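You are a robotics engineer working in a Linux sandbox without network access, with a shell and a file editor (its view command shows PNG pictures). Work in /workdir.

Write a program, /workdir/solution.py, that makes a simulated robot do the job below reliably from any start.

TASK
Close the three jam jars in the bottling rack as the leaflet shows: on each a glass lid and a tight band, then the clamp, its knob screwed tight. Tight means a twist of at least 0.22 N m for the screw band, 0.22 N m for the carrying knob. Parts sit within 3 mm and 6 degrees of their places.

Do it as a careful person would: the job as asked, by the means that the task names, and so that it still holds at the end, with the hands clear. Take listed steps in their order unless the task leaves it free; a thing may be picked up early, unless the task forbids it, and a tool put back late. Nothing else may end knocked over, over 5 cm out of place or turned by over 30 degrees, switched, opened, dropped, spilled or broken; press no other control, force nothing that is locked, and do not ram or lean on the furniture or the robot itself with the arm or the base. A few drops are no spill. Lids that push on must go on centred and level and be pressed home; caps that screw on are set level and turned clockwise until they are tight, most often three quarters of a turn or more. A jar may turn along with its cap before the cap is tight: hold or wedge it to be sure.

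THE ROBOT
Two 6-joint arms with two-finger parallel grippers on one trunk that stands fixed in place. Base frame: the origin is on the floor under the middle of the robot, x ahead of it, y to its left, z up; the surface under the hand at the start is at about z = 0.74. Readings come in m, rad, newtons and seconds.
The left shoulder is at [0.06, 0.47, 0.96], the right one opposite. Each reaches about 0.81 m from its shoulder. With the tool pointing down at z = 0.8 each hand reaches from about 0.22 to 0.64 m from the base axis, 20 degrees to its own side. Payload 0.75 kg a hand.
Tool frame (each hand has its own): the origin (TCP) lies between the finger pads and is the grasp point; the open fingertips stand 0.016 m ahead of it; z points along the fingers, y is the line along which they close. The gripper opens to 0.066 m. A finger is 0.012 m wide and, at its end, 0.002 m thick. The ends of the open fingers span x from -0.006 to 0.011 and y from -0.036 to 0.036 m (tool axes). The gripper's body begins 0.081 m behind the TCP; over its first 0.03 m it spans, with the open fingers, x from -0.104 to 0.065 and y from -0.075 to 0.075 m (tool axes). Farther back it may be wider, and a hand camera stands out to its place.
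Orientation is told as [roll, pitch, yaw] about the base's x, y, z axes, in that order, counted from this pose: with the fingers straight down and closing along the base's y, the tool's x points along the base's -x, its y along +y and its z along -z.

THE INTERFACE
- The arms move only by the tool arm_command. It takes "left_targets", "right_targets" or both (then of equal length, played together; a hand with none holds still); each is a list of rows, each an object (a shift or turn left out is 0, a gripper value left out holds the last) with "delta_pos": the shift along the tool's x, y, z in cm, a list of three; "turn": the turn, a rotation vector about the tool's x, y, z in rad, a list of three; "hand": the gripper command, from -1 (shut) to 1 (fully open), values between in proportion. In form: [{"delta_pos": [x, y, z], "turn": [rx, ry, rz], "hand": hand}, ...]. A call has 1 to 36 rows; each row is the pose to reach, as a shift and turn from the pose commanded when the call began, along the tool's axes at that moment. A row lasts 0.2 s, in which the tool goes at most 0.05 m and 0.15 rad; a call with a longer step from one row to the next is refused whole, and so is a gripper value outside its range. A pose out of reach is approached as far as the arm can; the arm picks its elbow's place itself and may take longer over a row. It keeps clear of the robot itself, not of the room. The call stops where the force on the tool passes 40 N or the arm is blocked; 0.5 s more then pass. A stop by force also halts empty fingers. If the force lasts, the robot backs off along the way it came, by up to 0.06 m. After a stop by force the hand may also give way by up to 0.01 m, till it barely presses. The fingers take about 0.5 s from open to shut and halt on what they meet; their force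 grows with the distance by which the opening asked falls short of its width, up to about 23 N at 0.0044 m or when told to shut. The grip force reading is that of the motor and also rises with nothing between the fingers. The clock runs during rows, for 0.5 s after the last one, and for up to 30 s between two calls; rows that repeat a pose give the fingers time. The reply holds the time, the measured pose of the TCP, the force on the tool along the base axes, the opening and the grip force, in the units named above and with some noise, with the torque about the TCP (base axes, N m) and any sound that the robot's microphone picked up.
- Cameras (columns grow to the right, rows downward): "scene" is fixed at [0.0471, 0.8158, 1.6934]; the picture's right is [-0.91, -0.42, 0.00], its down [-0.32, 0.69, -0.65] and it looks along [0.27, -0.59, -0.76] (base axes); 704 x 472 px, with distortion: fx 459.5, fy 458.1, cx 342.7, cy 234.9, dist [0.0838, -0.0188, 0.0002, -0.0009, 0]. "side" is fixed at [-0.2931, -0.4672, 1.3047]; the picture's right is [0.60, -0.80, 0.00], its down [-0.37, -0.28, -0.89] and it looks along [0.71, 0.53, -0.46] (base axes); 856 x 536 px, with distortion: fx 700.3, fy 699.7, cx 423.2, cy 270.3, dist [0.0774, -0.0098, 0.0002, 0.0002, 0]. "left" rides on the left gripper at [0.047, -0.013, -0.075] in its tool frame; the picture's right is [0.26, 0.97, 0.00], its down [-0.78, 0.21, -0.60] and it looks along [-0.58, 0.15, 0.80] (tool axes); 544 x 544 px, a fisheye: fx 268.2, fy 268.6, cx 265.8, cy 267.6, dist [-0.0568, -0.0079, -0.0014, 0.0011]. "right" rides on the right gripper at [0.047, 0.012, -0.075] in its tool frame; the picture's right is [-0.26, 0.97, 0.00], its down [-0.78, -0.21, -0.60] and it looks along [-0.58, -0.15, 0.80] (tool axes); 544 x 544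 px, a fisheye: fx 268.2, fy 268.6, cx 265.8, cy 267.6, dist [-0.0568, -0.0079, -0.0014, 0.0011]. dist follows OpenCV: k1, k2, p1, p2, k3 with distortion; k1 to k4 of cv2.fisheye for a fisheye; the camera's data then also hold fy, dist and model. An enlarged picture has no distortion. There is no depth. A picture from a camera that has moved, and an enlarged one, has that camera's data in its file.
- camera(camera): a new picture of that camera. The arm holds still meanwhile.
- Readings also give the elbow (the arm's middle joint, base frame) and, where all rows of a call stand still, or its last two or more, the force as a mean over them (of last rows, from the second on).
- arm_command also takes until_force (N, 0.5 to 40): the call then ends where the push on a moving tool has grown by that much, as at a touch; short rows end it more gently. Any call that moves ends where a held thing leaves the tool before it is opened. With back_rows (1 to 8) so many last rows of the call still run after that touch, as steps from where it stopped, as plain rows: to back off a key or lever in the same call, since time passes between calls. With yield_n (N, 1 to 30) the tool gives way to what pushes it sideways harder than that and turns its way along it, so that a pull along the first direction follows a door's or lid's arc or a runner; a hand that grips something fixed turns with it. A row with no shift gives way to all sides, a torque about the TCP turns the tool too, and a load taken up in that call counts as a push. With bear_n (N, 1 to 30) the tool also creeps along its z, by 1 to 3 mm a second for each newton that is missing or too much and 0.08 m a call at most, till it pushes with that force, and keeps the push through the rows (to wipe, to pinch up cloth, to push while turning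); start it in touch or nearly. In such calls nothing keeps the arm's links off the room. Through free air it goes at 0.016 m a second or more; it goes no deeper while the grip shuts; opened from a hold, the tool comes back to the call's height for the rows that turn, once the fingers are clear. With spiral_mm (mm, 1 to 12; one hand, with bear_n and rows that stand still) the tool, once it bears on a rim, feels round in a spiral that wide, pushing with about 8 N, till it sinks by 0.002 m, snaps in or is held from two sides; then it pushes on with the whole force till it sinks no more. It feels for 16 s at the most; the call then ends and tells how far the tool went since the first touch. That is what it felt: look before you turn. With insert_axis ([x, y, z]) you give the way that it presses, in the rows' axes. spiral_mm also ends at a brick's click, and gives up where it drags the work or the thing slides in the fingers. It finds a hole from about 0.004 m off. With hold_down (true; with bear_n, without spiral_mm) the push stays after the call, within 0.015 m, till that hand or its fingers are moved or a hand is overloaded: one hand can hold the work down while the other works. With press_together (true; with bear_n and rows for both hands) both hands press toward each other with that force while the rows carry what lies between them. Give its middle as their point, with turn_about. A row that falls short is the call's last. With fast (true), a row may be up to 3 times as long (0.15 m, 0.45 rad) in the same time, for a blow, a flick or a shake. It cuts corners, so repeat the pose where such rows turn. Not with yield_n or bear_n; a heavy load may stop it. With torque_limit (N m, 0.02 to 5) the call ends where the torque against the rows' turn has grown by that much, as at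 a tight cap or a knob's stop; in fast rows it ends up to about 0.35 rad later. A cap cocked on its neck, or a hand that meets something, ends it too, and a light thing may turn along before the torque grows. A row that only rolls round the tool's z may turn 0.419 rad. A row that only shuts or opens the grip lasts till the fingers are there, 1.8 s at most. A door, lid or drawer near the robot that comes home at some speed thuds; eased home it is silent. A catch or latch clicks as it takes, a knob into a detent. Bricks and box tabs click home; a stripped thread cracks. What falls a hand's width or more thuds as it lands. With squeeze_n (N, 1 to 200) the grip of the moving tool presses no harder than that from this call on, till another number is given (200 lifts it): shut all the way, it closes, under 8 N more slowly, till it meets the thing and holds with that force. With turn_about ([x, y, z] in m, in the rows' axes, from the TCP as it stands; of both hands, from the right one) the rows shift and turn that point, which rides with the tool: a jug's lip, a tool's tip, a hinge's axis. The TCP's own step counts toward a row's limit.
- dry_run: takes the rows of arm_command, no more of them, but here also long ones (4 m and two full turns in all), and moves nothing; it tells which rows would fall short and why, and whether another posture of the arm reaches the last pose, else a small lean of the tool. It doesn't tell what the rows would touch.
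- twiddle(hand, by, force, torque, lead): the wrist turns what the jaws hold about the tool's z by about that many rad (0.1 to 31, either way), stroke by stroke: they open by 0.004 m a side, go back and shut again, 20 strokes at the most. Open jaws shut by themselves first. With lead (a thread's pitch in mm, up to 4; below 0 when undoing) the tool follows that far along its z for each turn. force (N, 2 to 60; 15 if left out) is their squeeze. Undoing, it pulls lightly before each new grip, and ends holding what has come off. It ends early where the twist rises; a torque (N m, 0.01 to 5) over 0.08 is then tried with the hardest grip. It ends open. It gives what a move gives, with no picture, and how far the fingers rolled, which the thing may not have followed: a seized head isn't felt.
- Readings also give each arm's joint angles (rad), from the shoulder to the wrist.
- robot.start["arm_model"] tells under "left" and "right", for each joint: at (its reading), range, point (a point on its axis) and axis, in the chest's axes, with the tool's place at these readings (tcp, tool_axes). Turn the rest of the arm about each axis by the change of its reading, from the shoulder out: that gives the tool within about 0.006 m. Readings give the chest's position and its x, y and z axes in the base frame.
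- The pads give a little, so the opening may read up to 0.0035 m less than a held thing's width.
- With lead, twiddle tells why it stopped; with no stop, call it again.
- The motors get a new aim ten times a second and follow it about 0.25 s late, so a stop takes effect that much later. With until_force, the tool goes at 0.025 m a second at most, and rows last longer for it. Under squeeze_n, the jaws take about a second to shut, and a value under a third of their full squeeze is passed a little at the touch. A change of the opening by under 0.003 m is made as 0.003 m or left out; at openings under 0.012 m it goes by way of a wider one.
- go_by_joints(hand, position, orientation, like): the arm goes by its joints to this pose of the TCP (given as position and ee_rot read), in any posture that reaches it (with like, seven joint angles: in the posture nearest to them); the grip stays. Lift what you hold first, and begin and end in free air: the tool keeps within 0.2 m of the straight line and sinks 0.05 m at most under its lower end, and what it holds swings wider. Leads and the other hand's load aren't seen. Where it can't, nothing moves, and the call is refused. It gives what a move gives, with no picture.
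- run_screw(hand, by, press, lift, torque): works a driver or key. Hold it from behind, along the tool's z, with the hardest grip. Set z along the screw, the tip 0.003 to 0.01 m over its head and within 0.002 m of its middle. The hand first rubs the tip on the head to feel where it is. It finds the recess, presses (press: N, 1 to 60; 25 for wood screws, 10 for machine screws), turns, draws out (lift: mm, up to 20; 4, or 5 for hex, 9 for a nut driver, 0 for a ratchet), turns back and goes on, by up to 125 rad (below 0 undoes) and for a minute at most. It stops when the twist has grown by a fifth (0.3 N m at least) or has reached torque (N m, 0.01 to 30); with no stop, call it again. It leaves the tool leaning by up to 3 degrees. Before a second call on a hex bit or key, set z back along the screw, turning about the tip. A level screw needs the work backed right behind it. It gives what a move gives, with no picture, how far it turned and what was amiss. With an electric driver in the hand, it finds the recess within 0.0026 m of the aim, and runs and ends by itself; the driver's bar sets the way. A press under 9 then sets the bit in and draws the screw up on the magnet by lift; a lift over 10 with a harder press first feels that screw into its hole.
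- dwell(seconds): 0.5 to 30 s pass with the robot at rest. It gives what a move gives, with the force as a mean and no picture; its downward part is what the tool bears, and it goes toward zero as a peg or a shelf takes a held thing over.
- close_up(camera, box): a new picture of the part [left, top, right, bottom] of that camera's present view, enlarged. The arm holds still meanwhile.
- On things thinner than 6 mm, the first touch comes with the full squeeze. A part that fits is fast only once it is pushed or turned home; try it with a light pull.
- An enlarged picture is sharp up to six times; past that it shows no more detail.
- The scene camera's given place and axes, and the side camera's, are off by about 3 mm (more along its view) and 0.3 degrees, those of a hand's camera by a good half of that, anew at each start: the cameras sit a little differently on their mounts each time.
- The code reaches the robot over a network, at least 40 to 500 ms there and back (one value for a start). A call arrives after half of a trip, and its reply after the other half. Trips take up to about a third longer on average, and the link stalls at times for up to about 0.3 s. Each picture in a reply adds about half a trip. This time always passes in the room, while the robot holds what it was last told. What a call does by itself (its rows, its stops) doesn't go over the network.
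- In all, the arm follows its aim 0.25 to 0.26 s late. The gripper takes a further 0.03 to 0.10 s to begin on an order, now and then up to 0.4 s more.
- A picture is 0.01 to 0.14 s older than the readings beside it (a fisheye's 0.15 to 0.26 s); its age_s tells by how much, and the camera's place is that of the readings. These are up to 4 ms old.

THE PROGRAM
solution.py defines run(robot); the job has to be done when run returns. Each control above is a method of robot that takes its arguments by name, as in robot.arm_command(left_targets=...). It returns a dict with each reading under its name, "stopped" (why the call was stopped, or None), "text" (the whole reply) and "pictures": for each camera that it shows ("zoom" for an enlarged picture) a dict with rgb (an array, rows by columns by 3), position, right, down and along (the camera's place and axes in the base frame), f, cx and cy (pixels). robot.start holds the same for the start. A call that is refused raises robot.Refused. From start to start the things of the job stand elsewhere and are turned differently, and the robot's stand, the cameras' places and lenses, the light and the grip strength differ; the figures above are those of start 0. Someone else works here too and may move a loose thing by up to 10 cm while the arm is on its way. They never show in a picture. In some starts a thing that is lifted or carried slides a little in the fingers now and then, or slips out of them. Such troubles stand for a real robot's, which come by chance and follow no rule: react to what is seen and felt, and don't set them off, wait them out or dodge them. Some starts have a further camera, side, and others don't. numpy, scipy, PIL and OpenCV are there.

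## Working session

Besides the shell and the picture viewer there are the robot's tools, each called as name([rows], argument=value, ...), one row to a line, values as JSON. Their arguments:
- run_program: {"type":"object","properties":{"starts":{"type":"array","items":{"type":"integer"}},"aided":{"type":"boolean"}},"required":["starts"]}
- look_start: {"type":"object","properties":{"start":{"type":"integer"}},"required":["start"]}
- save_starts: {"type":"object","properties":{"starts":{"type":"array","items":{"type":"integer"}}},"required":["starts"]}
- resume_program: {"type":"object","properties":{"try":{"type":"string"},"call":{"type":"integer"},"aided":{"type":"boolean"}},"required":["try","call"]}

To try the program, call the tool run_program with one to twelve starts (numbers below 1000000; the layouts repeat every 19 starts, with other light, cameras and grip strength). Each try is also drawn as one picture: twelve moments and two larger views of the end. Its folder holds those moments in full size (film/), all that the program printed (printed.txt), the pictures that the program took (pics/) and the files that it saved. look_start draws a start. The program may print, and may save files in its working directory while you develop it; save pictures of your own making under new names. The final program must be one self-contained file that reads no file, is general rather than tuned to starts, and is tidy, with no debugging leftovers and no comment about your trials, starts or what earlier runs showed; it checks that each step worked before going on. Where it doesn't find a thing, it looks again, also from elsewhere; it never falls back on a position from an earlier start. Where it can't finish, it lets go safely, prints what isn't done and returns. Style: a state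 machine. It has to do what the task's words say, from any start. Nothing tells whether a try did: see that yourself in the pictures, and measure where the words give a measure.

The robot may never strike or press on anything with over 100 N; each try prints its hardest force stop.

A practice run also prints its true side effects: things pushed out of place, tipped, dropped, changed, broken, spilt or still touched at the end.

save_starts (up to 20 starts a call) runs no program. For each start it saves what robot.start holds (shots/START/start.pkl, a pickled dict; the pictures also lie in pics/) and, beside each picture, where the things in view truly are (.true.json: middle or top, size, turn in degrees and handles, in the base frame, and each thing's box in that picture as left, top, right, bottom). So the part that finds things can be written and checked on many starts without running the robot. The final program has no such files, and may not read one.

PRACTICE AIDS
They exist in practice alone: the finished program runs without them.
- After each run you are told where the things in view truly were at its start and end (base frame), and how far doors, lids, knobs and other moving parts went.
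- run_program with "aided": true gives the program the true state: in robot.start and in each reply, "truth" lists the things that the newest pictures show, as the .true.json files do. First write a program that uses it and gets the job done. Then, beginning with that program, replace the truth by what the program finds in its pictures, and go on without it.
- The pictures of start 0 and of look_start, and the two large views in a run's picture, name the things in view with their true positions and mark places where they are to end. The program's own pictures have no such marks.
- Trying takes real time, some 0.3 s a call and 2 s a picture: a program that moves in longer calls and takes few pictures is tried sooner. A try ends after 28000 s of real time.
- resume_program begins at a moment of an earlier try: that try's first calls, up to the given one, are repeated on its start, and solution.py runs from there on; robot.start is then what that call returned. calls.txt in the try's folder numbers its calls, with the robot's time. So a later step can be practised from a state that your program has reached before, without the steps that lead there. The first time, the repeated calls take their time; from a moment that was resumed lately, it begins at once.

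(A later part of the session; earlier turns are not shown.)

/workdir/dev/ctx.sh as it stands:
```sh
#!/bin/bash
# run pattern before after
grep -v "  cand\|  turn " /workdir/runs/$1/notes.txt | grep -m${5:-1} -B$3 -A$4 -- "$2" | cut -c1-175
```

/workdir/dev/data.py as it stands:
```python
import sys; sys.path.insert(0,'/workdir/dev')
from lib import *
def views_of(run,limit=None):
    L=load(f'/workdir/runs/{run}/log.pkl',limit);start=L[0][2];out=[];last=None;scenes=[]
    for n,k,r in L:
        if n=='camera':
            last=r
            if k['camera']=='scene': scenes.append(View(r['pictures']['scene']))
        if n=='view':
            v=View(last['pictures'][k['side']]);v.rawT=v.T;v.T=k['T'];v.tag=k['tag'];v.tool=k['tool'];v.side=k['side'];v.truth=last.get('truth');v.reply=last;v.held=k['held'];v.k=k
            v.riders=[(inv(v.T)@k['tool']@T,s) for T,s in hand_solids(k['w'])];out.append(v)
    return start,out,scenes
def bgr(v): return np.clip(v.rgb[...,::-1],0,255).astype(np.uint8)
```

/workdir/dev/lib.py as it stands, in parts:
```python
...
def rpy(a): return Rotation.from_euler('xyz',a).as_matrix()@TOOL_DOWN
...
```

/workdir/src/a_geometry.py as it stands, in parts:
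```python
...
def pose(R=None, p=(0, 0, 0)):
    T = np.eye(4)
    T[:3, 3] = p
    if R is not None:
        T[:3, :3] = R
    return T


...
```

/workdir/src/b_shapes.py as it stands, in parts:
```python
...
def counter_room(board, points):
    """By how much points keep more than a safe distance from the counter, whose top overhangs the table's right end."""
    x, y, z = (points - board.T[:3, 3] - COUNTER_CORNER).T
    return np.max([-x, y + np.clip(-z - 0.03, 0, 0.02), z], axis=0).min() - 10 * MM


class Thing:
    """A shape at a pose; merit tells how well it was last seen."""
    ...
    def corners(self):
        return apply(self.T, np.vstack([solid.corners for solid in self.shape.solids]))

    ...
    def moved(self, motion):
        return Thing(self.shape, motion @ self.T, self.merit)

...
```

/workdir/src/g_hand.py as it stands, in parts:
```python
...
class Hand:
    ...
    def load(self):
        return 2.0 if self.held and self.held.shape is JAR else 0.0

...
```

run_program(starts=[401,419,420,421,422,424,427,430,431,434,435,436], aided=true)

```text
start 401: the program ran to its end; ended at 1269 s after 703 calls; force stops 1, the hardest at 40 N; side effects: none; picture: runs/025_start401/film.png
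truly, at the start (base frame, m): plum jam jar middle [0.71, 0.202, 0.783], turned -14.0 degrees; glass lid middle [0.375, 0.28, 0.754], turned -169.0 degrees; plum jam jar middle [0.601, 0.279, 0.789], turned 158.0 degrees; glass lid middle [0.458, 0.239, 0.759], turned -13.0 degrees; plum jam jar middle [0.436, 0.398, 0.789], turned 1.0 degrees; glass lid middle [0.336, 0.374, 0.747], turned 125.0 degrees; three-armed clamp middle [0.618, -0.1, 0.76], turned -90.0 degrees; screw band middle [0.331, -0.052, 0.75], turned -134.0 degrees; screw band middle [0.332, -0.148, 0.75], turned 48.0 degrees; screw band middle [0.483, -0.125, 0.762], turned 75.0 degrees; carrying knob middle [0.608, -0.208, 0.769], turned 104.0 degrees; bottling rack middle [0.495, 0.1, 0.814], turned -90.0 degrees; preserving board middle [0.535, 0.1, 0.746], turned -90.0 degrees; pointed tree half middle [0.39, -0.168, 0.579], turned -90.0 degrees
truly, at the end (base frame, m): plum jam jar middle [0.465, 0.045, 0.799], turned 27.0 degrees; glass lid middle [0.464, 0.045, 0.837], turned -67.0 degrees; plum jam jar middle [0.558, 0.099, 0.799], turned 147.0 degrees; glass lid middle [0.558, 0.098, 0.837], turned 42.0 degrees; plum jam jar middle [0.465, 0.153, 0.799], turned -92.0 degrees; glass lid middle [0.464, 0.152, 0.837], turned -178.0 degrees; three-armed clamp middle [0.489, 0.112, 0.856], turned 31.0 degrees; screw band middle [0.558, 0.099, 0.836], turned 54.0 degrees; screw band middle [0.465, 0.153, 0.836], turned -166.0 degrees; screw band middle [0.465, 0.045, 0.836], turned -172.0 degrees; carrying knob middle [0.496, 0.099, 0.881], turned -40.0 degrees
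truly, parts that move: linen top drawer slides from 0 (shut) to 230 (open) mm: 0 at the start, 0 to 0 on the way, 0 at the end
the jars are closed and clamped

start 419: the program ran to its end; ended at 1353 s after 718 calls; force stops 0; side effects: none; picture: runs/025_start419/film.png
truly, at the start (base frame, m): plum jam jar middle [0.459, 0.258, 0.789], turned -129.0 degrees; glass lid middle [0.359, 0.154, 0.747], turned 55.0 degrees; plum jam jar middle [0.62, 0.165, 0.789], turned -90.0 degrees; glass lid middle [0.635, 0.327, 0.75], turned -147.0 degrees; plum jam jar middle [0.549, 0.252, 0.789], turned 135.0 degrees; glass lid middle [0.355, 0.296, 0.747], turned -129.0 degrees; three-armed clamp middle [0.618, -0.2, 0.76], turned -90.0 degrees; screw band middle [0.449, -0.151, 0.762], turned 9.0 degrees; screw band middle [0.333, -0.17, 0.75], turned -161.0 degrees; screw band middle [0.458, -0.319, 0.759], turned 16.0 degrees; carrying knob middle [0.371, -0.262, 0.757], turned 141.0 degrees; bottling rack middle [0.495, 0.0, 0.814], turned -90.0 degrees; preserving board middle [0.535, 0.0, 0.746], turned -90.0 degrees
truly, at the end (base frame, m): plum jam jar middle [0.465, -0.054, 0.799], turned -152.0 degrees; glass lid middle [0.557, 0.0, 0.837], turned 38.0 degrees; plum jam jar middle [0.558, 0.0, 0.799], turned -33.0 degrees; glass lid middle [0.465, -0.054, 0.837], turned 115.0 degrees; plum jam jar middle [0.465, 0.054, 0.799], turned 88.0 degrees; glass lid middle [0.465, 0.054, 0.837], turned -177.0 degrees; three-armed clamp middle [0.511, 0.0, 0.856], turned -91.0 degrees; screw band middle [0.465, 0.054, 0.836], turned 93.0 degrees; screw band middle [0.465, -0.054, 0.836], turned 88.0 degrees; screw band middle [0.558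, 0.0, 0.836], turned -78.0 degrees; carrying knob middle [0.495, 0.0, 0.881], turned -178.0 degrees
truly, parts that move: linen top drawer slides from 0 (shut) to 230 (open) mm: 0 at the start, 0 to 0 on the way, 0 at the end
the jars are closed and clamped

start 420: the program ran to its end; ended at 1447 s after 684 calls; force stops 6, the hardest at 40 N; side effects: none; picture: runs/025_start420/film.png
truly, at the start (base frame, m): plum jam jar middle [0.71, 0.203, 0.783], turned -14.0 degrees; glass lid middle [0.375, 0.28, 0.754], turned -169.0 degrees; plum jam jar middle [0.601, 0.279, 0.789], turned 158.0 degrees; glass lid middle [0.458, 0.239, 0.759], turned -12.0 degrees; plum jam jar middle [0.436, 0.398, 0.789], turned 2.0 degrees; glass lid middle [0.336, 0.374, 0.747], turned 125.0 degrees; three-armed clamp middle [0.618, -0.1, 0.76], turned -90.0 degrees; screw band middle [0.331, -0.052, 0.75], turned -134.0 degrees; screw band middle [0.332, -0.148, 0.75], turned 48.0 degrees; screw band middle [0.483, -0.125, 0.762], turned 76.0 degrees; carrying knob middle [0.608, -0.208, 0.769], turned 104.0 degrees; bottling rack middle [0.495, 0.1, 0.814], turned -90.0 degrees; preserving board middle [0.535, 0.1, 0.746], turned -90.0 degrees
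truly, at the end (base frame, m): plum jam jar middle [0.465, 0.154, 0.799], turned -94.0 degrees; glass lid middle [0.465, 0.153, 0.837], turned 87.0 degrees; plum jam jar middle [0.557, 0.099, 0.799], turned 147.0 degrees; glass lid middle [0.558, 0.099, 0.837], turned 45.0 degrees; plum jam jar middle [0.464, 0.046, 0.799], turned -33.0 degrees; glass lid middle [0.465, 0.047, 0.837], turned 173.0 degrees; three-armed clamp middle [0.487, 0.112, 0.856], turned 30.0 degrees; screw band middle [0.557, 0.099, 0.836], turned 55.0 degrees; screw band middle [0.465, 0.154, 0.836], turned -72.0 degrees; screw band middle [0.464, 0.046, 0.836], turned -157.0 degrees; carrying knob middle [0.495, 0.1, 0.881], turned -176.0 degrees
truly, parts that move: linen top drawer slides from 0 (shut) to 230 (open) mm: 0 at the start, 0 to 0 on the way, 0 at the end; linen second drawer slides from 0 (shut) to 230 (open) mm: 0 at the start, 0 to 0 on the way, 0 at the end
approach: the jar is not where it was
the jars are closed and clamped

start 421: the program ran to its end; ended at 1362 s after 751 calls; force stops 2, the hardest at 40 N; side effects: none; picture: runs/025_start421/film.png
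truly, at the start (base frame, m): plum jam jar middle [0.713, 0.373, 0.782], turned 108.0 degrees; glass lid middle [0.622, 0.294, 0.759], turned -21.0 degrees; plum jam jar middle [0.681, 0.221, 0.789], turned 108.0 degrees; glass lid middle [0.338, 0.373, 0.747], turned -22.0 degrees; plum jam jar middle [0.626, 0.405, 0.789], turned -173.0 degrees; glass lid middle [0.427, 0.406, 0.759], turned 164.0 degrees; three-armed clamp middle [0.618, -0.1, 0.76], turned -90.0 degrees; screw band middle [0.347, -0.078, 0.75], turned 98.0 degrees; screw band middle [0.383, -0.201, 0.757], turned 170.0 degrees; screw band middle [0.515, -0.165, 0.762], turned -90.0 degrees; carrying knob middle [0.48, -0.036, 0.769], turned 5.0 degrees; bottling rack middle [0.495, 0.1, 0.814], turned -90.0 degrees; preserving board middle [0.535, 0.1, 0.746], turned -90.0 degrees; pointed tree half middle [0.39, -0.168, 0.579], turned -90.0 degrees
truly, at the end (base frame, m): plum jam jar middle [0.465, 0.152, 0.799], turned 148.0 degrees; glass lid middle [0.558, 0.098, 0.837], turned -49.0 degrees; plum jam jar middle [0.465, 0.045, 0.799], turned 27.0 degrees; glass lid middle [0.465, 0.152, 0.837], turned 109.0 degrees; plum jam jar middle [0.558, 0.099, 0.799], turned 147.0 degrees; glass lid middle [0.465, 0.045, 0.837], turned -177.0 degrees; three-armed clamp middle [0.489, 0.111, 0.856], turned 31.0 degrees; screw band middle [0.558, 0.099, 0.836], turned -103.0 degrees; screw band middle [0.465, 0.152, 0.836], turned -93.0 degrees; screw band middle [0.465, 0.045, 0.836], turned 144.0 degrees; carrying knob middle [0.496, 0.099, 0.881], turned -3.0 degrees
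truly, parts that move: linen top drawer slides from 0 (shut) to 230 (open) mm: 0 at the start, 0 to 0 on the way, 0 at the end
lower: the jar does not go down on its seat
the jars are closed and clamped

start 422: the program ran to its end; ended at 1458 s after 743 calls; force stops 1, the hardest at 40 N; side effects: none; picture: runs/025_start422/film.png
truly, at the start (base frame, m): plum jam jar middle [0.505, 0.179, 0.789], turned 21.0 degrees; glass lid middle [0.348, 0.179, 0.747], turned -9.0 degrees; plum jam jar middle [0.524, 0.265, 0.789], turned 176.0 degrees; glass lid middle [0.423, 0.15, 0.759], turned 96.0 degrees; plum jam jar middle [0.653, 0.174, 0.789], turned -1.0 degrees; glass lid middle [0.363, 0.246, 0.747], turned 128.0 degrees; three-armed clamp middle [0.587, -0.275, 0.76], turned -10.0 degrees; screw band middle [0.335, -0.133, 0.75], turned 142.0 degrees; screw band middle [0.445, -0.28, 0.762], turned 30.0 degrees; screw band middle [0.349, -0.25, 0.75], turned 1.0 degrees; carrying knob middle [0.355, 0.111, 0.757], turned 104.0 degrees; bottling rack middle [0.495, 0.0, 0.814], turned -90.0 degrees; preserving board middle [0.535, 0.0, 0.746], turned -90.0 degrees
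truly, at the end (base frame, m): plum jam jar middle [0.465, 0.054, 0.799], turned 27.0 degrees; glass lid middle [0.465, -0.054, 0.837], turned -22.0 degrees; plum jam jar middle [0.465, -0.053, 0.799], turned 147.0 degrees; glass lid middle [0.558, 0.0, 0.837], turned 177.0 degrees; plum jam jar middle [0.557, 0.0, 0.799], turned 27.0 degrees; glass lid middle [0.466, 0.055, 0.837], turned 87.0 degrees; three-armed clamp middle [0.489, -0.012, 0.856], turned 149.0 degrees; screw band middle [0.465, -0.053, 0.836], turned 9.0 degrees; screw band middle [0.557, 0.0, 0.836], turned 123.0 degrees; screw band middle [0.465, 0.054, 0.836], turned -170.0 degrees; carrying knob middle [0.496, 0.0, 0.881], turned 50.0 degrees
truly, parts that move: linen top drawer slides from 0 (shut) to 230 (open) mm: 0 at the start, 0 to 0 on the way, 0 at the end
carry: the clamp has turned in the fingers
approach: the knob lies otherwise than it seemed
the jars are closed and clamped

start 424: the program ran to its end; ended at 1271 s after 711 calls; force stops 6, the hardest at 40 N; side effects: none; picture: runs/025_start424/film.png
truly, at the start (base frame, m): plum jam jar middle [0.591, 0.234, 0.789], turned 1.0 degrees; glass lid middle [0.343, 0.339, 0.747], turned 153.0 degrees; plum jam jar middle [0.744, 0.209, 0.765], turned 94.0 degrees; glass lid middle [0.442, 0.368, 0.754], turned -104.0 degrees; plum jam jar middle [0.6, 0.337, 0.789], turned -48.0 degrees; glass lid middle [0.515, 0.268, 0.759], turned 39.0 degrees; three-armed clamp middle [0.618, -0.15, 0.76], turned -90.0 degrees; screw band middle [0.33, -0.18, 0.75], turned 156.0 degrees; screw band middle [0.503, -0.219, 0.762], turned 57.0 degrees; screw band middle [0.331, -0.097, 0.75], turned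 159.0 degrees; carrying knob middle [0.404, 0.211, 0.769], turned -49.0 degrees; bottling rack middle [0.495, 0.05, 0.814], turned -90.0 degrees; preserving board middle [0.535, 0.05, 0.746], turned -90.0 degrees
truly, at the end (base frame, m): plum jam jar middle [0.557, 0.05, 0.799], turned -33.0 degrees; glass lid middle [0.464, 0.103, 0.837], turned 24.0 degrees; plum jam jar middle [0.464, -0.004, 0.799], turned -153.0 degrees; glass lid middle [0.464, -0.004, 0.837], turned 72.0 degrees; plum jam jar middle [0.465, 0.104, 0.799], turned -32.0 degrees; glass lid middle [0.558, 0.049, 0.837], turned 94.0 degrees; three-armed clamp middle [0.51, 0.051, 0.856], turned -90.0 degrees; screw band middle [0.464, 0.104, 0.836], turned -58.0 degrees; screw band middle [0.464, -0.004, 0.836], turned -83.0 degrees; screw band middle [0.557, 0.05, 0.836], turned -16.0 degrees; carrying knob middle [0.495, 0.05, 0.881], turned -134.0 degrees
truly, parts that move: linen top drawer slides from 0 (shut) to 230 (open) mm: 0 at the start, 0 to 0 on the way, 0 at the end
the jars are closed and clamped

start 427: the program ran to its end; ended at 1592 s after 723 calls; force stops 0; side effects: none; picture: runs/025_start427/film.png
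truly, at the start (base frame, m): plum jam jar middle [0.478, 0.331, 0.789], turned 173.0 degrees; glass lid middle [0.457, 0.421, 0.754], turned 110.0 degrees; plum jam jar middle [0.745, 0.226, 0.765], turned 160.0 degrees; glass lid middle [0.582, 0.359, 0.759], turned 3.0 degrees; plum jam jar middle [0.664, 0.364, 0.789], turned 135.0 degrees; glass lid middle [0.4, 0.336, 0.759], turned -1.0 degrees; three-armed clamp middle [0.618, -0.1, 0.76], turned -90.0 degrees; screw band middle [0.432, -0.081, 0.762], turned 32.0 degrees; screw band middle [0.413, -0.194, 0.762], turned -68.0 degrees; screw band middle [0.515, -0.165, 0.762], turned -90.0 degrees; carrying knob middle [0.345, -0.134, 0.757], turned -177.0 degrees; bottling rack middle [0.495, 0.1, 0.814], turned -90.0 degrees; preserving board middle [0.535, 0.1, 0.746], turned -90.0 degrees
truly, at the end (base frame, m): plum jam jar middle [0.465, 0.046, 0.799], turned 147.0 degrees; glass lid middle [0.465, 0.154, 0.837], turned -64.0 degrees; plum jam jar middle [0.465, 0.153, 0.799], turned 87.0 degrees; glass lid middle [0.558, 0.1, 0.837], turned -78.0 degrees; plum jam jar middle [0.558, 0.099, 0.799], turned 147.0 degrees; glass lid middle [0.466, 0.046, 0.837], turned -145.0 degrees; three-armed clamp middle [0.489, 0.112, 0.856], turned 30.0 degrees; screw band middle [0.558, 0.099, 0.836], turned -117.0 degrees; screw band middle [0.465, 0.153, 0.836], turned 165.0 degrees; screw band middle [0.465, 0.046, 0.836], turned 144.0 degrees; carrying knob middle [0.496, 0.1, 0.881], turned -132.0 degrees
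truly, parts that move: linen top drawer slides from 0 (shut) to 230 (open) mm: 0 at the start, 0 to 0 on the way, 0 at the end
the jars are closed and clamped

start 430: the program ran to its end; ended at 1838 s after 869 calls; force stops 5, the hardest at 40 N; side effects: none; picture: runs/025_start430/film.png
truly, at the start (base frame, m): plum jam jar middle [0.68, 0.299, 0.789], turned 101.0 degrees; glass lid middle [0.615, 0.203, 0.759], turned 14.0 degrees; plum jam jar middle [0.644, -0.139, 0.789], turned -161.0 degrees; glass lid middle [0.368, 0.277, 0.75], turned 101.0 degrees; plum jam jar middle [0.585, 0.277, 0.789], turned -10.0 degrees; glass lid middle [0.517, 0.192, 0.759], turned -156.0 degrees; three-armed clamp middle [0.627, -0.263, 0.76], turned 5.0 degrees; screw band middle [0.47, -0.309, 0.762], turned 109.0 degrees; screw band middle [0.356, -0.163, 0.75], turned -54.0 degrees; screw band middle [0.392, -0.322, 0.757], turned 93.0 degrees; carrying knob middle [0.51, -0.23, 0.769], turned -39.0 degrees; bottling rack middle [0.495, 0.0, 0.814], turned -90.0 degrees; preserving board middle [0.535, 0.0, 0.746], turned -90.0 degrees
truly, at the end (base frame, m): plum jam jar middle [0.464, -0.054, 0.799], turned 87.0 degrees; glass lid middle [0.557, 0.0, 0.837], turned -16.0 degrees; plum jam jar middle [0.556, 0.0, 0.799], turned -150.0 degrees; glass lid middle [0.465, 0.054, 0.837], turned 164.0 degrees; plum jam jar middle [0.464, 0.054, 0.799], turned -32.0 degrees; glass lid middle [0.465, -0.053, 0.837], turned -158.0 degrees; three-armed clamp middle [0.487, -0.013, 0.856], turned 149.0 degrees; screw band middle [0.464, -0.054, 0.836], turned -55.0 degrees; screw band middle [0.556, 0.0, 0.836], turned 137.0 degrees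; screw band middle [0.464, 0.054, 0.836], turned 85.0 degrees; carrying knob middle [0.495, 0.0, 0.881], turned 2.0 degrees
truly, parts that move: linen top drawer slides from 0 (shut) to 230 (open) mm: 0 at the start, 0 to 0 on the way, 0 at the end; linen second drawer slides from 0 (shut) to 230 (open) mm: 0 at the start, 0 to 0 on the way, 0 at the end
approach: the jar lies otherwise than it seemed
approach: the jar is not where it was
lower: the jar does not go down on its seat
the jars are closed and clamped

start 431: the program ran to its end; ended at 1817 s after 784 calls; force stops 6, the hardest at 40 N; side effects: none; picture: runs/025_start431/film.png
truly, at the start (base frame, m): plum jam jar middle [0.4, 0.244, 0.789], turned 93.0 degrees; glass lid middle [0.455, 0.421, 0.753], turned 1.0 degrees; plum jam jar middle [0.343, 0.361, 0.777], turned 165.0 degrees; glass lid middle [0.457, 0.315, 0.759], turned 53.0 degrees; plum jam jar middle [0.742, 0.224, 0.765], turned 21.0 degrees; glass lid middle [0.586, 0.265, 0.759], turned -110.0 degrees; three-armed clamp middle [0.64, -0.147, 0.76], turned 45.0 degrees; screw band middle [0.333, -0.08, 0.75], turned -107.0 degrees; screw band middle [0.369, -0.184, 0.757], turned 142.0 degrees; screw band middle [0.507, -0.148, 0.762], turned 112.0 degrees; carrying knob middle [0.428, -0.044, 0.769], turned -91.0 degrees; bottling rack middle [0.495, 0.1, 0.814], turned -90.0 degrees; preserving board middle [0.535, 0.1, 0.746], turned -90.0 degrees
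truly, at the end (base frame, m): plum jam jar middle [0.557, 0.1, 0.799], turned 150.0 degrees; glass lid middle [0.465, 0.154, 0.837], turned -169.0 degrees; plum jam jar middle [0.464, 0.046, 0.799], turned 27.0 degrees; glass lid middle [0.464, 0.045, 0.837], turned 66.0 degrees; plum jam jar middle [0.464, 0.154, 0.799], turned -153.0 degrees; glass lid middle [0.556, 0.101, 0.837], turned -74.0 degrees; three-armed clamp middle [0.673, -0.189, 0.76], turned -1.0 degrees; screw band middle [0.557, 0.1, 0.836], turned 91.0 degrees; screw band middle [0.464, 0.154, 0.836], turned -88.0 degrees; screw band middle [0.464, 0.046, 0.836], turned -13.0 degrees; carrying knob middle [0.428, -0.044, 0.769], turned -91.0 degrees
truly, parts that move: linen top drawer slides from 0 (shut) to 230 (open) mm: 0 at the start, 0 to 0 on the way, 0 at the end
grasp: the fingers have missed the jar
carry: the jar has turned in the fingers
carry: the clamp has slipped out of the fingers
carry: the clamp has slipped out of the fingers
choose: no hand can get at the clamp
choose: no hand can get at the clamp
choose: no hand can get at the clamp
choose: no hand can get at the clamp
grasp: the right arm is held up
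choose: no hand can get at the clamp
choose: no hand can get at the clamp
not done: clamp, knob

start 434: the program ran to its end; ended at 1494 s after 778 calls; force stops 0; side effects: none; picture: runs/025_start434/film.png
truly, at the start (base frame, m): plum jam jar middle [0.342, 0.281, 0.777], turned 76.0 degrees; glass lid middle [0.352, 0.115, 0.747], turned 68.0 degrees; plum jam jar middle [0.626, 0.188, 0.789], turned -103.0 degrees; glass lid middle [0.416, 0.318, 0.755], turned 178.0 degrees; plum jam jar middle [0.444, 0.226, 0.789], turned 87.0 degrees; glass lid middle [0.61, 0.321, 0.754], turned -8.0 degrees; three-armed clamp middle [0.636, -0.265, 0.76], turned -81.0 degrees; screw band middle [0.473, -0.145, 0.762], turned -164.0 degrees; screw band middle [0.35, -0.251, 0.75], turned -131.0 degrees; screw band middle [0.451, -0.259, 0.762], turned -58.0 degrees; carrying knob middle [0.355, -0.182, 0.757], turned 88.0 degrees; bottling rack middle [0.495, 0.0, 0.814], turned -90.0 degrees; preserving board middle [0.535, 0.0, 0.746], turned -90.0 degrees
truly, at the end (base frame, m): plum jam jar middle [0.465, 0.054, 0.799], turned -32.0 degrees; glass lid middle [0.465, -0.054, 0.837], turned 118.0 degrees; plum jam jar middle [0.465, -0.053, 0.799], turned -153.0 degrees; glass lid middle [0.466, 0.054, 0.837], turned 40.0 degrees; plum jam jar middle [0.558, 0.0, 0.799], turned 147.0 degrees; glass lid middle [0.558, 0.0, 0.837], turned -98.0 degrees; three-armed clamp middle [0.49, 0.014, 0.856], turned 29.0 degrees; screw band middle [0.558, 0.0, 0.836], turned -88.0 degrees; screw band middle [0.465, 0.054, 0.836], turned -14.0 degrees; screw band middle [0.465, -0.053, 0.836], turned 56.0 degrees; carrying knob middle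 [0.496, 0.001, 0.881], turned 140.0 degrees
truly, parts that move: linen top drawer slides from 0 (shut) to 230 (open) mm: 0 at the start, 0 to 0 on the way, 0 at the end; linen second drawer slides from 0 (shut) to 230 (open) mm: 0 at the start, 0 to 0 on the way, 0 at the end
lower: the jar does not go down on its seat
the jars are closed and clamped

start 435: the program ran to its end; ended at 1328 s after 727 calls; force stops 1, the hardest at 40 N; side effects: none; picture: runs/025_start435/film.png
truly, at the start (base frame, m): plum jam jar middle [0.356, 0.357, 0.777], turned -144.0 degrees; glass lid middle [0.452, 0.427, 0.75], turned 107.0 degrees; plum jam jar middle [0.681, 0.226, 0.789], turned 90.0 degrees; glass lid middle [0.441, 0.302, 0.759], turned -87.0 degrees; plum jam jar middle [0.622, 0.355, 0.789], turned -33.0 degrees; glass lid middle [0.53, 0.268, 0.759], turned -45.0 degrees; three-armed clamp middle [0.618, -0.1, 0.76], turned -90.0 degrees; screw band middle [0.358, -0.194, 0.75], turned -71.0 degrees; screw band middle [0.491, -0.197, 0.762], turned 83.0 degrees; screw band middle [0.355, -0.101, 0.75], turned 7.0 degrees; carrying knob middle [0.471, -0.119, 0.769], turned -40.0 degrees; bottling rack middle [0.495, 0.1, 0.814], turned -90.0 degrees; preserving board middle [0.535, 0.1, 0.746], turned -90.0 degrees
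truly, at the end (base frame, m): plum jam jar middle [0.465, 0.046, 0.799], turned -153.0 degrees; glass lid middle [0.465, 0.153, 0.837], turned 37.0 degrees; plum jam jar middle [0.465, 0.153, 0.799], turned 28.0 degrees; glass lid middle [0.465, 0.046, 0.837], turned -76.0 degrees; plum jam jar middle [0.558, 0.099, 0.799], turned -93.0 degrees; glass lid middle [0.558, 0.099, 0.837], turned -117.0 degrees; three-armed clamp middle [0.489, 0.112, 0.856], turned 31.0 degrees; screw band middle [0.465, 0.046, 0.836], turned 132.0 degrees; screw band middle [0.465, 0.153, 0.836], turned -147.0 degrees; screw band middle [0.558, 0.099, 0.836], turned 167.0 degrees; carrying knob middle [0.496, 0.1, 0.881], turned 50.0 degrees
truly, parts that move: linen top drawer slides from 0 (shut) to 230 (open) mm: 0 at the start, 0 to 0 on the way, 0 at the end; linen second drawer slides from 0 (shut) to 230 (open) mm: 0 at the start, 0 to 0 on the way, 0 at the end
approach: the jar is not where it was
the jars are closed and clamped

start 436: the program ran to its end; ended at 1547 s after 774 calls; force stops 4, the hardest at 40 N; side effects: none; picture: runs/025_start436/film.png
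truly, at the start (base frame, m): plum jam jar middle [0.355, 0.236, 0.777], turned -87.0 degrees; glass lid middle [0.693, 0.249, 0.755], turned -144.0 degrees; plum jam jar middle [0.661, 0.149, 0.789], turned -105.0 degrees; glass lid middle [0.36, 0.095, 0.747], turned -21.0 degrees; plum jam jar middle [0.445, 0.244, 0.789], turned -81.0 degrees; glass lid middle [0.54, 0.163, 0.759], turned -6.0 degrees; three-armed clamp middle [0.618, -0.25, 0.76], turned -90.0 degrees; screw band middle [0.43, -0.21, 0.762], turned -90.0 degrees; screw band middle [0.5, -0.24, 0.762], turned -178.0 degrees; screw band middle [0.396, -0.366, 0.757], turned 98.0 degrees; carrying knob middle [0.508, -0.306, 0.769], turned -19.0 degrees; bottling rack middle [0.495, -0.05, 0.814], turned -90.0 degrees; preserving board middle [0.535, -0.05, 0.746], turned -90.0 degrees
truly, at the end (base frame, m): plum jam jar middle [0.463, -0.104, 0.799], turned -92.0 degrees; glass lid middle [0.464, 0.003, 0.837], turned -138.0 degrees; plum jam jar middle [0.464, 0.003, 0.799], turned -92.0 degrees; glass lid middle [0.555, -0.05, 0.837], turned -30.0 degrees; plum jam jar middle [0.556, -0.051, 0.799], turned 149.0 degrees; glass lid middle [0.463, -0.104, 0.837], turned -8.0 degrees; three-armed clamp middle [0.509, -0.051, 0.856], turned -91.0 degrees; screw band middle [0.463, -0.104, 0.836], turned 56.0 degrees; screw band middle [0.556, -0.051, 0.836], turned 35.0 degrees; screw band middle [0.464, 0.003, 0.836], turned 99.0 degrees; carrying knob middle [0.495, -0.051, 0.881], turned -75.0 degrees
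truly, parts that move: linen top drawer slides from 0 (shut) to 230 (open) mm: 0 at the start, 0 to 0 on the way, 0 at the end
the jars are closed and clamped
```

```bash
cd /workdir; cp -r src backup/src_025; bash dev/ctx.sh 025_start431 "route clamp" 1 130 | grep -v "fallen" | cut -c1-190
```

```text
CHOOSE t=1064 #588
 route clamp(648 -150 760) t0 <err(-1.0 3.5 0.4) t0 y0.4> 2.62 right h8 lean42 (302 104 740)
APPROACH t=1064 #588
 look #591 (-0.4 0.0 0.4 0.9 -0.0 -1.4)  rack n0 q0.00 x0 board n29 q0.66 x1
  measure n164 q0.42 x1.4 (1.2 -2.6 -0.2 -5.2 -1.0 -7.8) clamp(649 -153 760) t0 <err(0.2 0.9 0.3) t0 y-0.1>
GRASP t=1081 #591
  settle (-1.3 0.9 -1.5) #594
  down (-1.2 -0.4 -2.8) (-17.0 -12.6 5.3)
  settle (-0.4 -0.0 0.5) #597
  shut 23.20 (0.2 1.1 0.9) clamp(649 -153 760) t0 <err(-0.8 -1.1 0.3) t0 y-0.1>
 look #600 (-0.1 0.1 -0.3 0.8 0.7 -0.2)  rack n0 q0.00 x0 board n27 q0.64 x1
  measure n97 q0.51 x0.4 (0.6 0.0 -0.6 -10.2 -13.9 -9.3) clamp(649 -152 784) t1 <err(0.4 0.0 -0.2) t0 y-0.5>
CARRY t=1090 #600
  place cost 0.41 (302 104 740)
 ## 601 arm_command stopped in row 9 (right hand): the held thing left the tool; the commanded pose is now the measured one
!!! SETBACK the clamp has slipped out of the fingers
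RECOVER t=1094 #601
   resync #604
CHOOSE t=1099 #606
SEARCH t=1099 #606
 look #608 (-0.2 -0.1 -0.1 -0.6 -0.5 1.2)  rack n37 q0.68 x2 board n69 q0.68 x1
 look #610 (-0.0 0.1 0.0 0.2 0.4 -0.2)  rack n0 q0.00 x0 board n69 q0.69 x0
 look #612 (0.3 -0.3 -0.2 -1.0 -0.3 -1.1)  rack n106 q0.40 x4 board n90 q0.70 x1
  either 0.51 clamp(625 -186 760) t0 <err(0.6 0.7 0.4) t0 y0.4> 0.38 clamp(623 -186 754) t179 <err(-1.4 1.3 -5.9) t0 y0.4>
CHOOSE t=1111 #612
 route clamp(625 -186 760) t0 <err(0.6 0.7 0.4) t0 y0.4> 2.86 right h8 lean48 (302 3.6 740)
APPROACH t=1111 #612
 look #614 (-0.2 0.2 0.2 0.9 0.3 0.6)  rack n0 q0.00 x0 board n23 q0.59 x1
  measure n170 q0.44 x0.4 (0.2 -0.0 -1.2 -13.5 -0.0 -24) clamp(625 -186 759) t1 <err(0.7 0.7 -0.9) t0 y-1.0>
GRASP t=1121 #614
  settle (-0.2 -0.4 -2.1) #617
  down (-0.7 -1.0 -0.6) (-9.8 -6.4 5.1)
  settle (0.4 0.2 -1.0) #619
  shut 23.20 (0.7 0.2 -0.7) clamp(625 -186 759) t0 <err(-0.8 0.4 -0.9) t0 y-3.0>
 look #622 (-0.2 -0.2 0.0 0.3 1.4 0.1)  rack n0 q0.00 x0 board n30 q0.61 x1
  measure n95 q0.47 x1.1 (1.2 -0.9 0.2 -27 -14.0 21) clamp(623 -181 782) t2 <err(0.2 -0.5 -0.7) t1 y-1.9>
CARRY t=1130 #622
  place cost 0.55 (302 3.6 740)
 ## 623 arm_command heard: thud | stopped in row 9 (right hand): the held thing left the tool; the commanded pose is now the measured one
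!!! SETBACK the clamp has slipped out of the fingers
RECOVER t=1134 #623
   resync #626
CHOOSE t=1139 #628
SEARCH t=1139 #628
 look #630 (0.2 -0.2 -0.2 -0.4 -0.6 -0.1)  rack n73 q0.44 x2 board n96 q0.68 x1
 look #632 (-0.2 0.2 0.1 1.3 0.7 -0.1)  rack n0 q0.00 x0 board n71 q0.66 x0
 look #634 (0.1 -0.1 -0.2 -0.8 -1.1 -0.1)  rack n134 q0.41 x1 board n93 q0.68 x1
  either 0.53 clamp(671 -200 760) t0 <err(0.8 0.5 -0.0) t0 y0.3> 0.41 clamp(669 -199 752) t178 <err(-1.0 1.1 -7.6) t0 y0.0>
CHOOSE t=1153 #634
 route clamp(671 -200 760) t0 <err(0.8 0.5 -0.0) t0 y0.3> inf
!!! SETBACK no hand can get at the clamp
RECOVER t=1153 #634
CHOOSE t=1163 #638
SEARCH t=1163 #638
 look #640 (-0.2 -0.0 0.2 0.4 1.1 0.4)  rack n14 q0.46 x0 board n79 q0.70 x0
 look #642 (-0.1 -0.6 0.4 1.2 -0.0 -0.2)  rack n669 q0.51 x4 board n89 q0.51 x3
 look #644 (0.1 0.2 0.3 -2.6 0.2 0.9)  rack n495 q0.51 x1 board n151 q0.52 x10
  either 0.35 clamp(671 -200 760) t1 <err(1.1 0.3 -0.2) t0 y0.3> 0.22 clamp(669 -200 756) t175 <err(-1.1 -0.1 -4.0) t0 y-0.8>
 look #647 (-0.1 0.4 1.0 0.5 0.9 1.9)  rack n689 q0.51 x5 board n197 q0.69 x1
 look #649 (0.2 0.1 0.0 1.2 -0.1 0.6)  rack n529 q0.53 x4 board n161 q0.71 x1
 look #651 (-0.1 -0.3 0.0 -1.4 -0.6 -0.3)  rack n630 q0.55 x2 board n161 q0.68 x0
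 look #653 (-0.0 -0.1 -0.2 0.0 1.3 -0.5)  rack n742 q0.51 x2 board n113 q0.71 x1
 look #655 (0.0 0.0 0.1 0.5 -1.2 -0.2)  rack n485 q0.59 x2 board n126 q0.77 x2
  either 0.35 clamp(671 -200 760) t1 <err(1.1 0.3 -0.2) t0 y0.4> 0.22 clamp(669 -200 756) t175 <err(-1.1 -0.0 -4.1) t0 y-0.8>
 look #658 (-0.2 0.1 0.1 2.0 -1.4 -0.5)  rack n746 q0.53 x4 board n209 q0.68 x4
 look #660 (-0.0 -0.0 0.2 0.2 0.5 0.1)  rack n650 q0.54 x3 board n125 q0.68 x1
 look #662 (-0.0 -0.1 -0.0 -0.0 -0.6 -0.8)  rack n382 q0.55 x3 board n114 q0.69 x0
 look #664 (-0.1 0.0 -0.0 -0.0 -0.2 0.7)  rack n756 q0.54 x3 board n135 q0.68 x3
 look #666 (-0.0 0.1 -0.0 -0.3 -0.2 -0.2)  rack n727 q0.56 x2 board n187 q0.73 x1
  either 0.35 clamp(671 -200 760) t1 <err(1.1 0.3 -0.2) t0 y0.4> 0.22 clamp(669 -200 756) t175 <err(-1.1 -0.0 -4.1) t0 y-0.8>
CHOOSE t=1294 #666
 route clamp(671 -200 760) t1 <err(1.1 0.3 -0.2) t0 y0.4> inf
!!! SETBACK no hand can get at the clamp
RECOVER t=1294 #666
CHOOSE t=1329 #670
SEARCH t=1329 #670
 look #672 (0.1 -0.0 -0.2 -0.2 0.6 -0.2)  rack n20 q0.60 x0 board n54 q0.62 x0
 look #674 (-0.0 0.1 0.1 1.5 0.5 1.5)  rack n426 q0.56 x2 board n170 q0.61 x2
 look #676 (0.1 -0.2 -0.2 -1.7 -0.7 -0.8)  rack n89 q0.52 x0 board n67 q0.62 x1
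  either 0.33 clamp(671 -201 760) t0 <err(0.8 -0.3 -0.0) t0 y0.2> 0.19 clamp(668 -203 757) t175 <err(-1.9 -2.2 -3.4) t0 y-0.8>
 look #680 (-0.1 -0.1 -0.0 -0.3 1.0 -0.4)  rack n374 q0.54 x2 board n159 q0.72 x1
 look #682 (0.1 0.1 -0.0 -0.5 -0.7 1.0)  rack n613 q0.51 x1 board n184 q0.69 x2
 look #684 (0.0 -0.1 0.4 -0.8 1.5 -0.3)  rack n718 q0.52 x3 board n152 q0.73 x1
 look #686 (0.1 -0.2 -0.3 0.4 -2.0 0.1)  rack n749 q0.55 x2 board n144 q0.68 x2
 look #688 (-0.0 0.2 0.0 0.8 1.1 -1.1)  rack n710 q0.53 x3 board n137 q0.71 x1
  either 0.33 clamp(671 -201 760) t0 <err(0.8 -0.3 -0.0) t0 y0.2> 0.19 clamp(668 -203 757) t175 <err(-1.9 -2.2 -3.4) t0 y-0.8>
 look #691 (-0.4 0.0 0.5 1.4 0.1 0.5)  rack n500 q0.53 x4 board n172 q0.72 x2
 look #693 (0.1 -0.0 0.1 -0.3 1.0 -0.3)  rack n705 q0.53 x3 board n170 q0.68 x2
 look #695 (0.2 0.1 0.2 1.6 -1.9 -0.3)  rack n734 q0.54 x3 board n203 q0.67 x3
 look #697 (0.1 -0.3 0.1 -1.7 1.2 -0.3)  rack n721 q0.50 x3 board n119 q0.59 x2
 look #700 (-0.3 0.1 -0.4 0.1 -1.3 0.9)  rack n643 q0.53 x3 board n110 q0.73 x2
  either 0.33 clamp(671 -201 760) t0 <err(0.8 -0.3 -0.0) t0 y0.2> 0.19 clamp(668 -203 757) t175 <err(-1.9 -2.2 -3.4) t0 y-0.8>
CHOOSE t=1468 #700
 route clamp(671 -201 760) t0 <err(0.8 -0.3 -0.0) t0 y0.2> inf
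!!! SETBACK no hand can get at the clamp
RECOVER t=1468 #700
CHOOSE t=1503 #704
SEARCH t=1503 #704
 look #706 (-0.1 -0.0 0.0 0.7 1.9 0.2)  rack n221 q0.52 x1 board n59 q0.60 x1
 look #708 (0.1 -0.1 0.3 0.1 -0.7 -0.0)  rack n677 q0.53 x2 board n161 q0.56 x3
 look #710 (0.3 0.3 0.0 1.0 -0.3 -1.3)  rack n254 q0.56 x2 board n96 q0.67 x0
  either 0.45 clamp(672 -200 760) t0 <err(1.4 0.3 -0.1) t0 y0.3> 0.33 clamp(669 -201 754) t176 <err(-0.9 -0.2 -5.9) t0 y-0.6>
CHOOSE t=1517 #710
```

View /workdir/runs/025_start431/film.png

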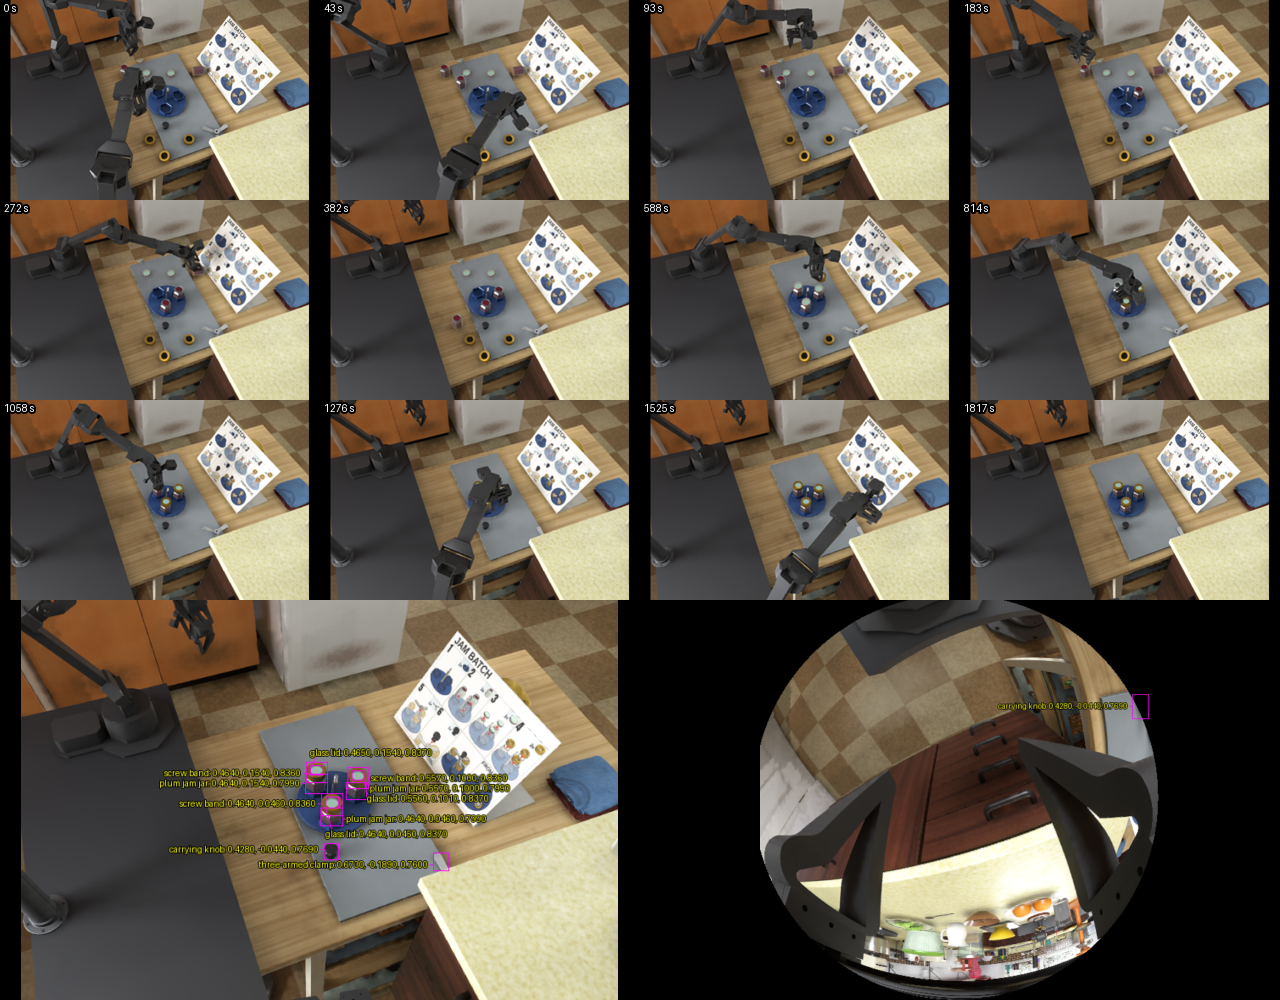

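```bash
cd /workdir/dev; cat > counter.py <<'EOF'
from data import *
L=load('/workdir/runs/025_start431/log.pkl');i=0;last=None;prev=None;cmd=None
for n,a,r in L[1:]:
    if n=='view': last=a;lr=prev
    if n=='cmd': cmd=a['T']
    if r and not isinstance(r,str):
        i+=1
        if i in(601,623):
            rd=lambda r:pose(rpy(r['right_ee_rot']),r['right_position'])
            D=inv(rd(lr))@last['tool'];b=Thing(BOARD,last['board']);H=Thing(CLAMP,last['held'][1]);print('edge',b.T[:3,3]+COUNTER_CORNER)
            for k,row in enumerate(a['right_targets'][:11]):
                T=cmd@pose(rot(row['turn']),np.array(row['delta_pos'])/100)@D;c=H.moved(T).corners();print(k+1,c[c[:,1].argmin()],round(counter_room(b,c),3))
            c=H.moved(rd(r)@D).corners();print('stop',c[c[:,1].argmin()])
        prev=r
EOF
python3 counter.py
```

```text
Traceback (most recent call last):
  File "/workdir/dev/counter.py", line 10, in <module>
    D=inv(rd(lr))@last['tool'];b=Thing(BOARD,last['board']);H=Thing(CLAMP,last['held'][1]);print('edge',b.T[:3,3]+COUNTER_CORNER)
          ~~^^^^
  File "/workdir/dev/counter.py", line 9, in <lambda>
    rd=lambda r:pose(rpy(r['right_ee_rot']),r['right_position'])
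                         ~^^^^^^^^^^^^^^^^
KeyError: 'right_ee_rot'
```

```bash
cd /workdir/dev; sed -i "s/^        prev=r/        if 'right_ee_rot' in r: prev=r/" counter.py; python3 counter.py
```

```text
edge [ 0.547 -0.227  0.9  ]
1 [ 0.635 -0.217  0.811] 0.02
2 [ 0.632 -0.219  0.835] 0.017
3 [ 0.63  -0.222  0.859] 0.006
4 [ 0.628 -0.224  0.884] -0.007
5 [ 0.626 -0.225  0.91 ] -0.004
6 [ 0.624 -0.228  0.935] 0.021
7 [ 0.621 -0.23   0.959] 0.045
8 [ 0.615 -0.215  0.968] 0.054
9 [ 0.609 -0.201  0.971] 0.06
10 [ 0.602 -0.186  0.976] 0.065
11 [ 0.596 -0.17   0.981] 0.069
stop [ 0.611 -0.211  0.934]
edge [ 0.547 -0.226  0.9  ]
1 [ 0.591 -0.235  0.807] 0.001
2 [ 0.59  -0.236  0.829] 0.0
3 [ 0.589 -0.237  0.851] -0.002
4 [ 0.589 -0.238  0.874] -0.021
5 [ 0.588 -0.239  0.896] -0.018
6 [ 0.587 -0.24   0.918] 0.004
7 [ 0.585 -0.241  0.939] 0.025
8 [ 0.584 -0.242  0.961] 0.047
9 [ 0.579 -0.238  0.968] 0.051
10 [ 0.574 -0.235  0.979] 0.052
11 [ 0.569 -0.231  0.989] 0.055
stop [ 0.581 -0.242  0.933]
```

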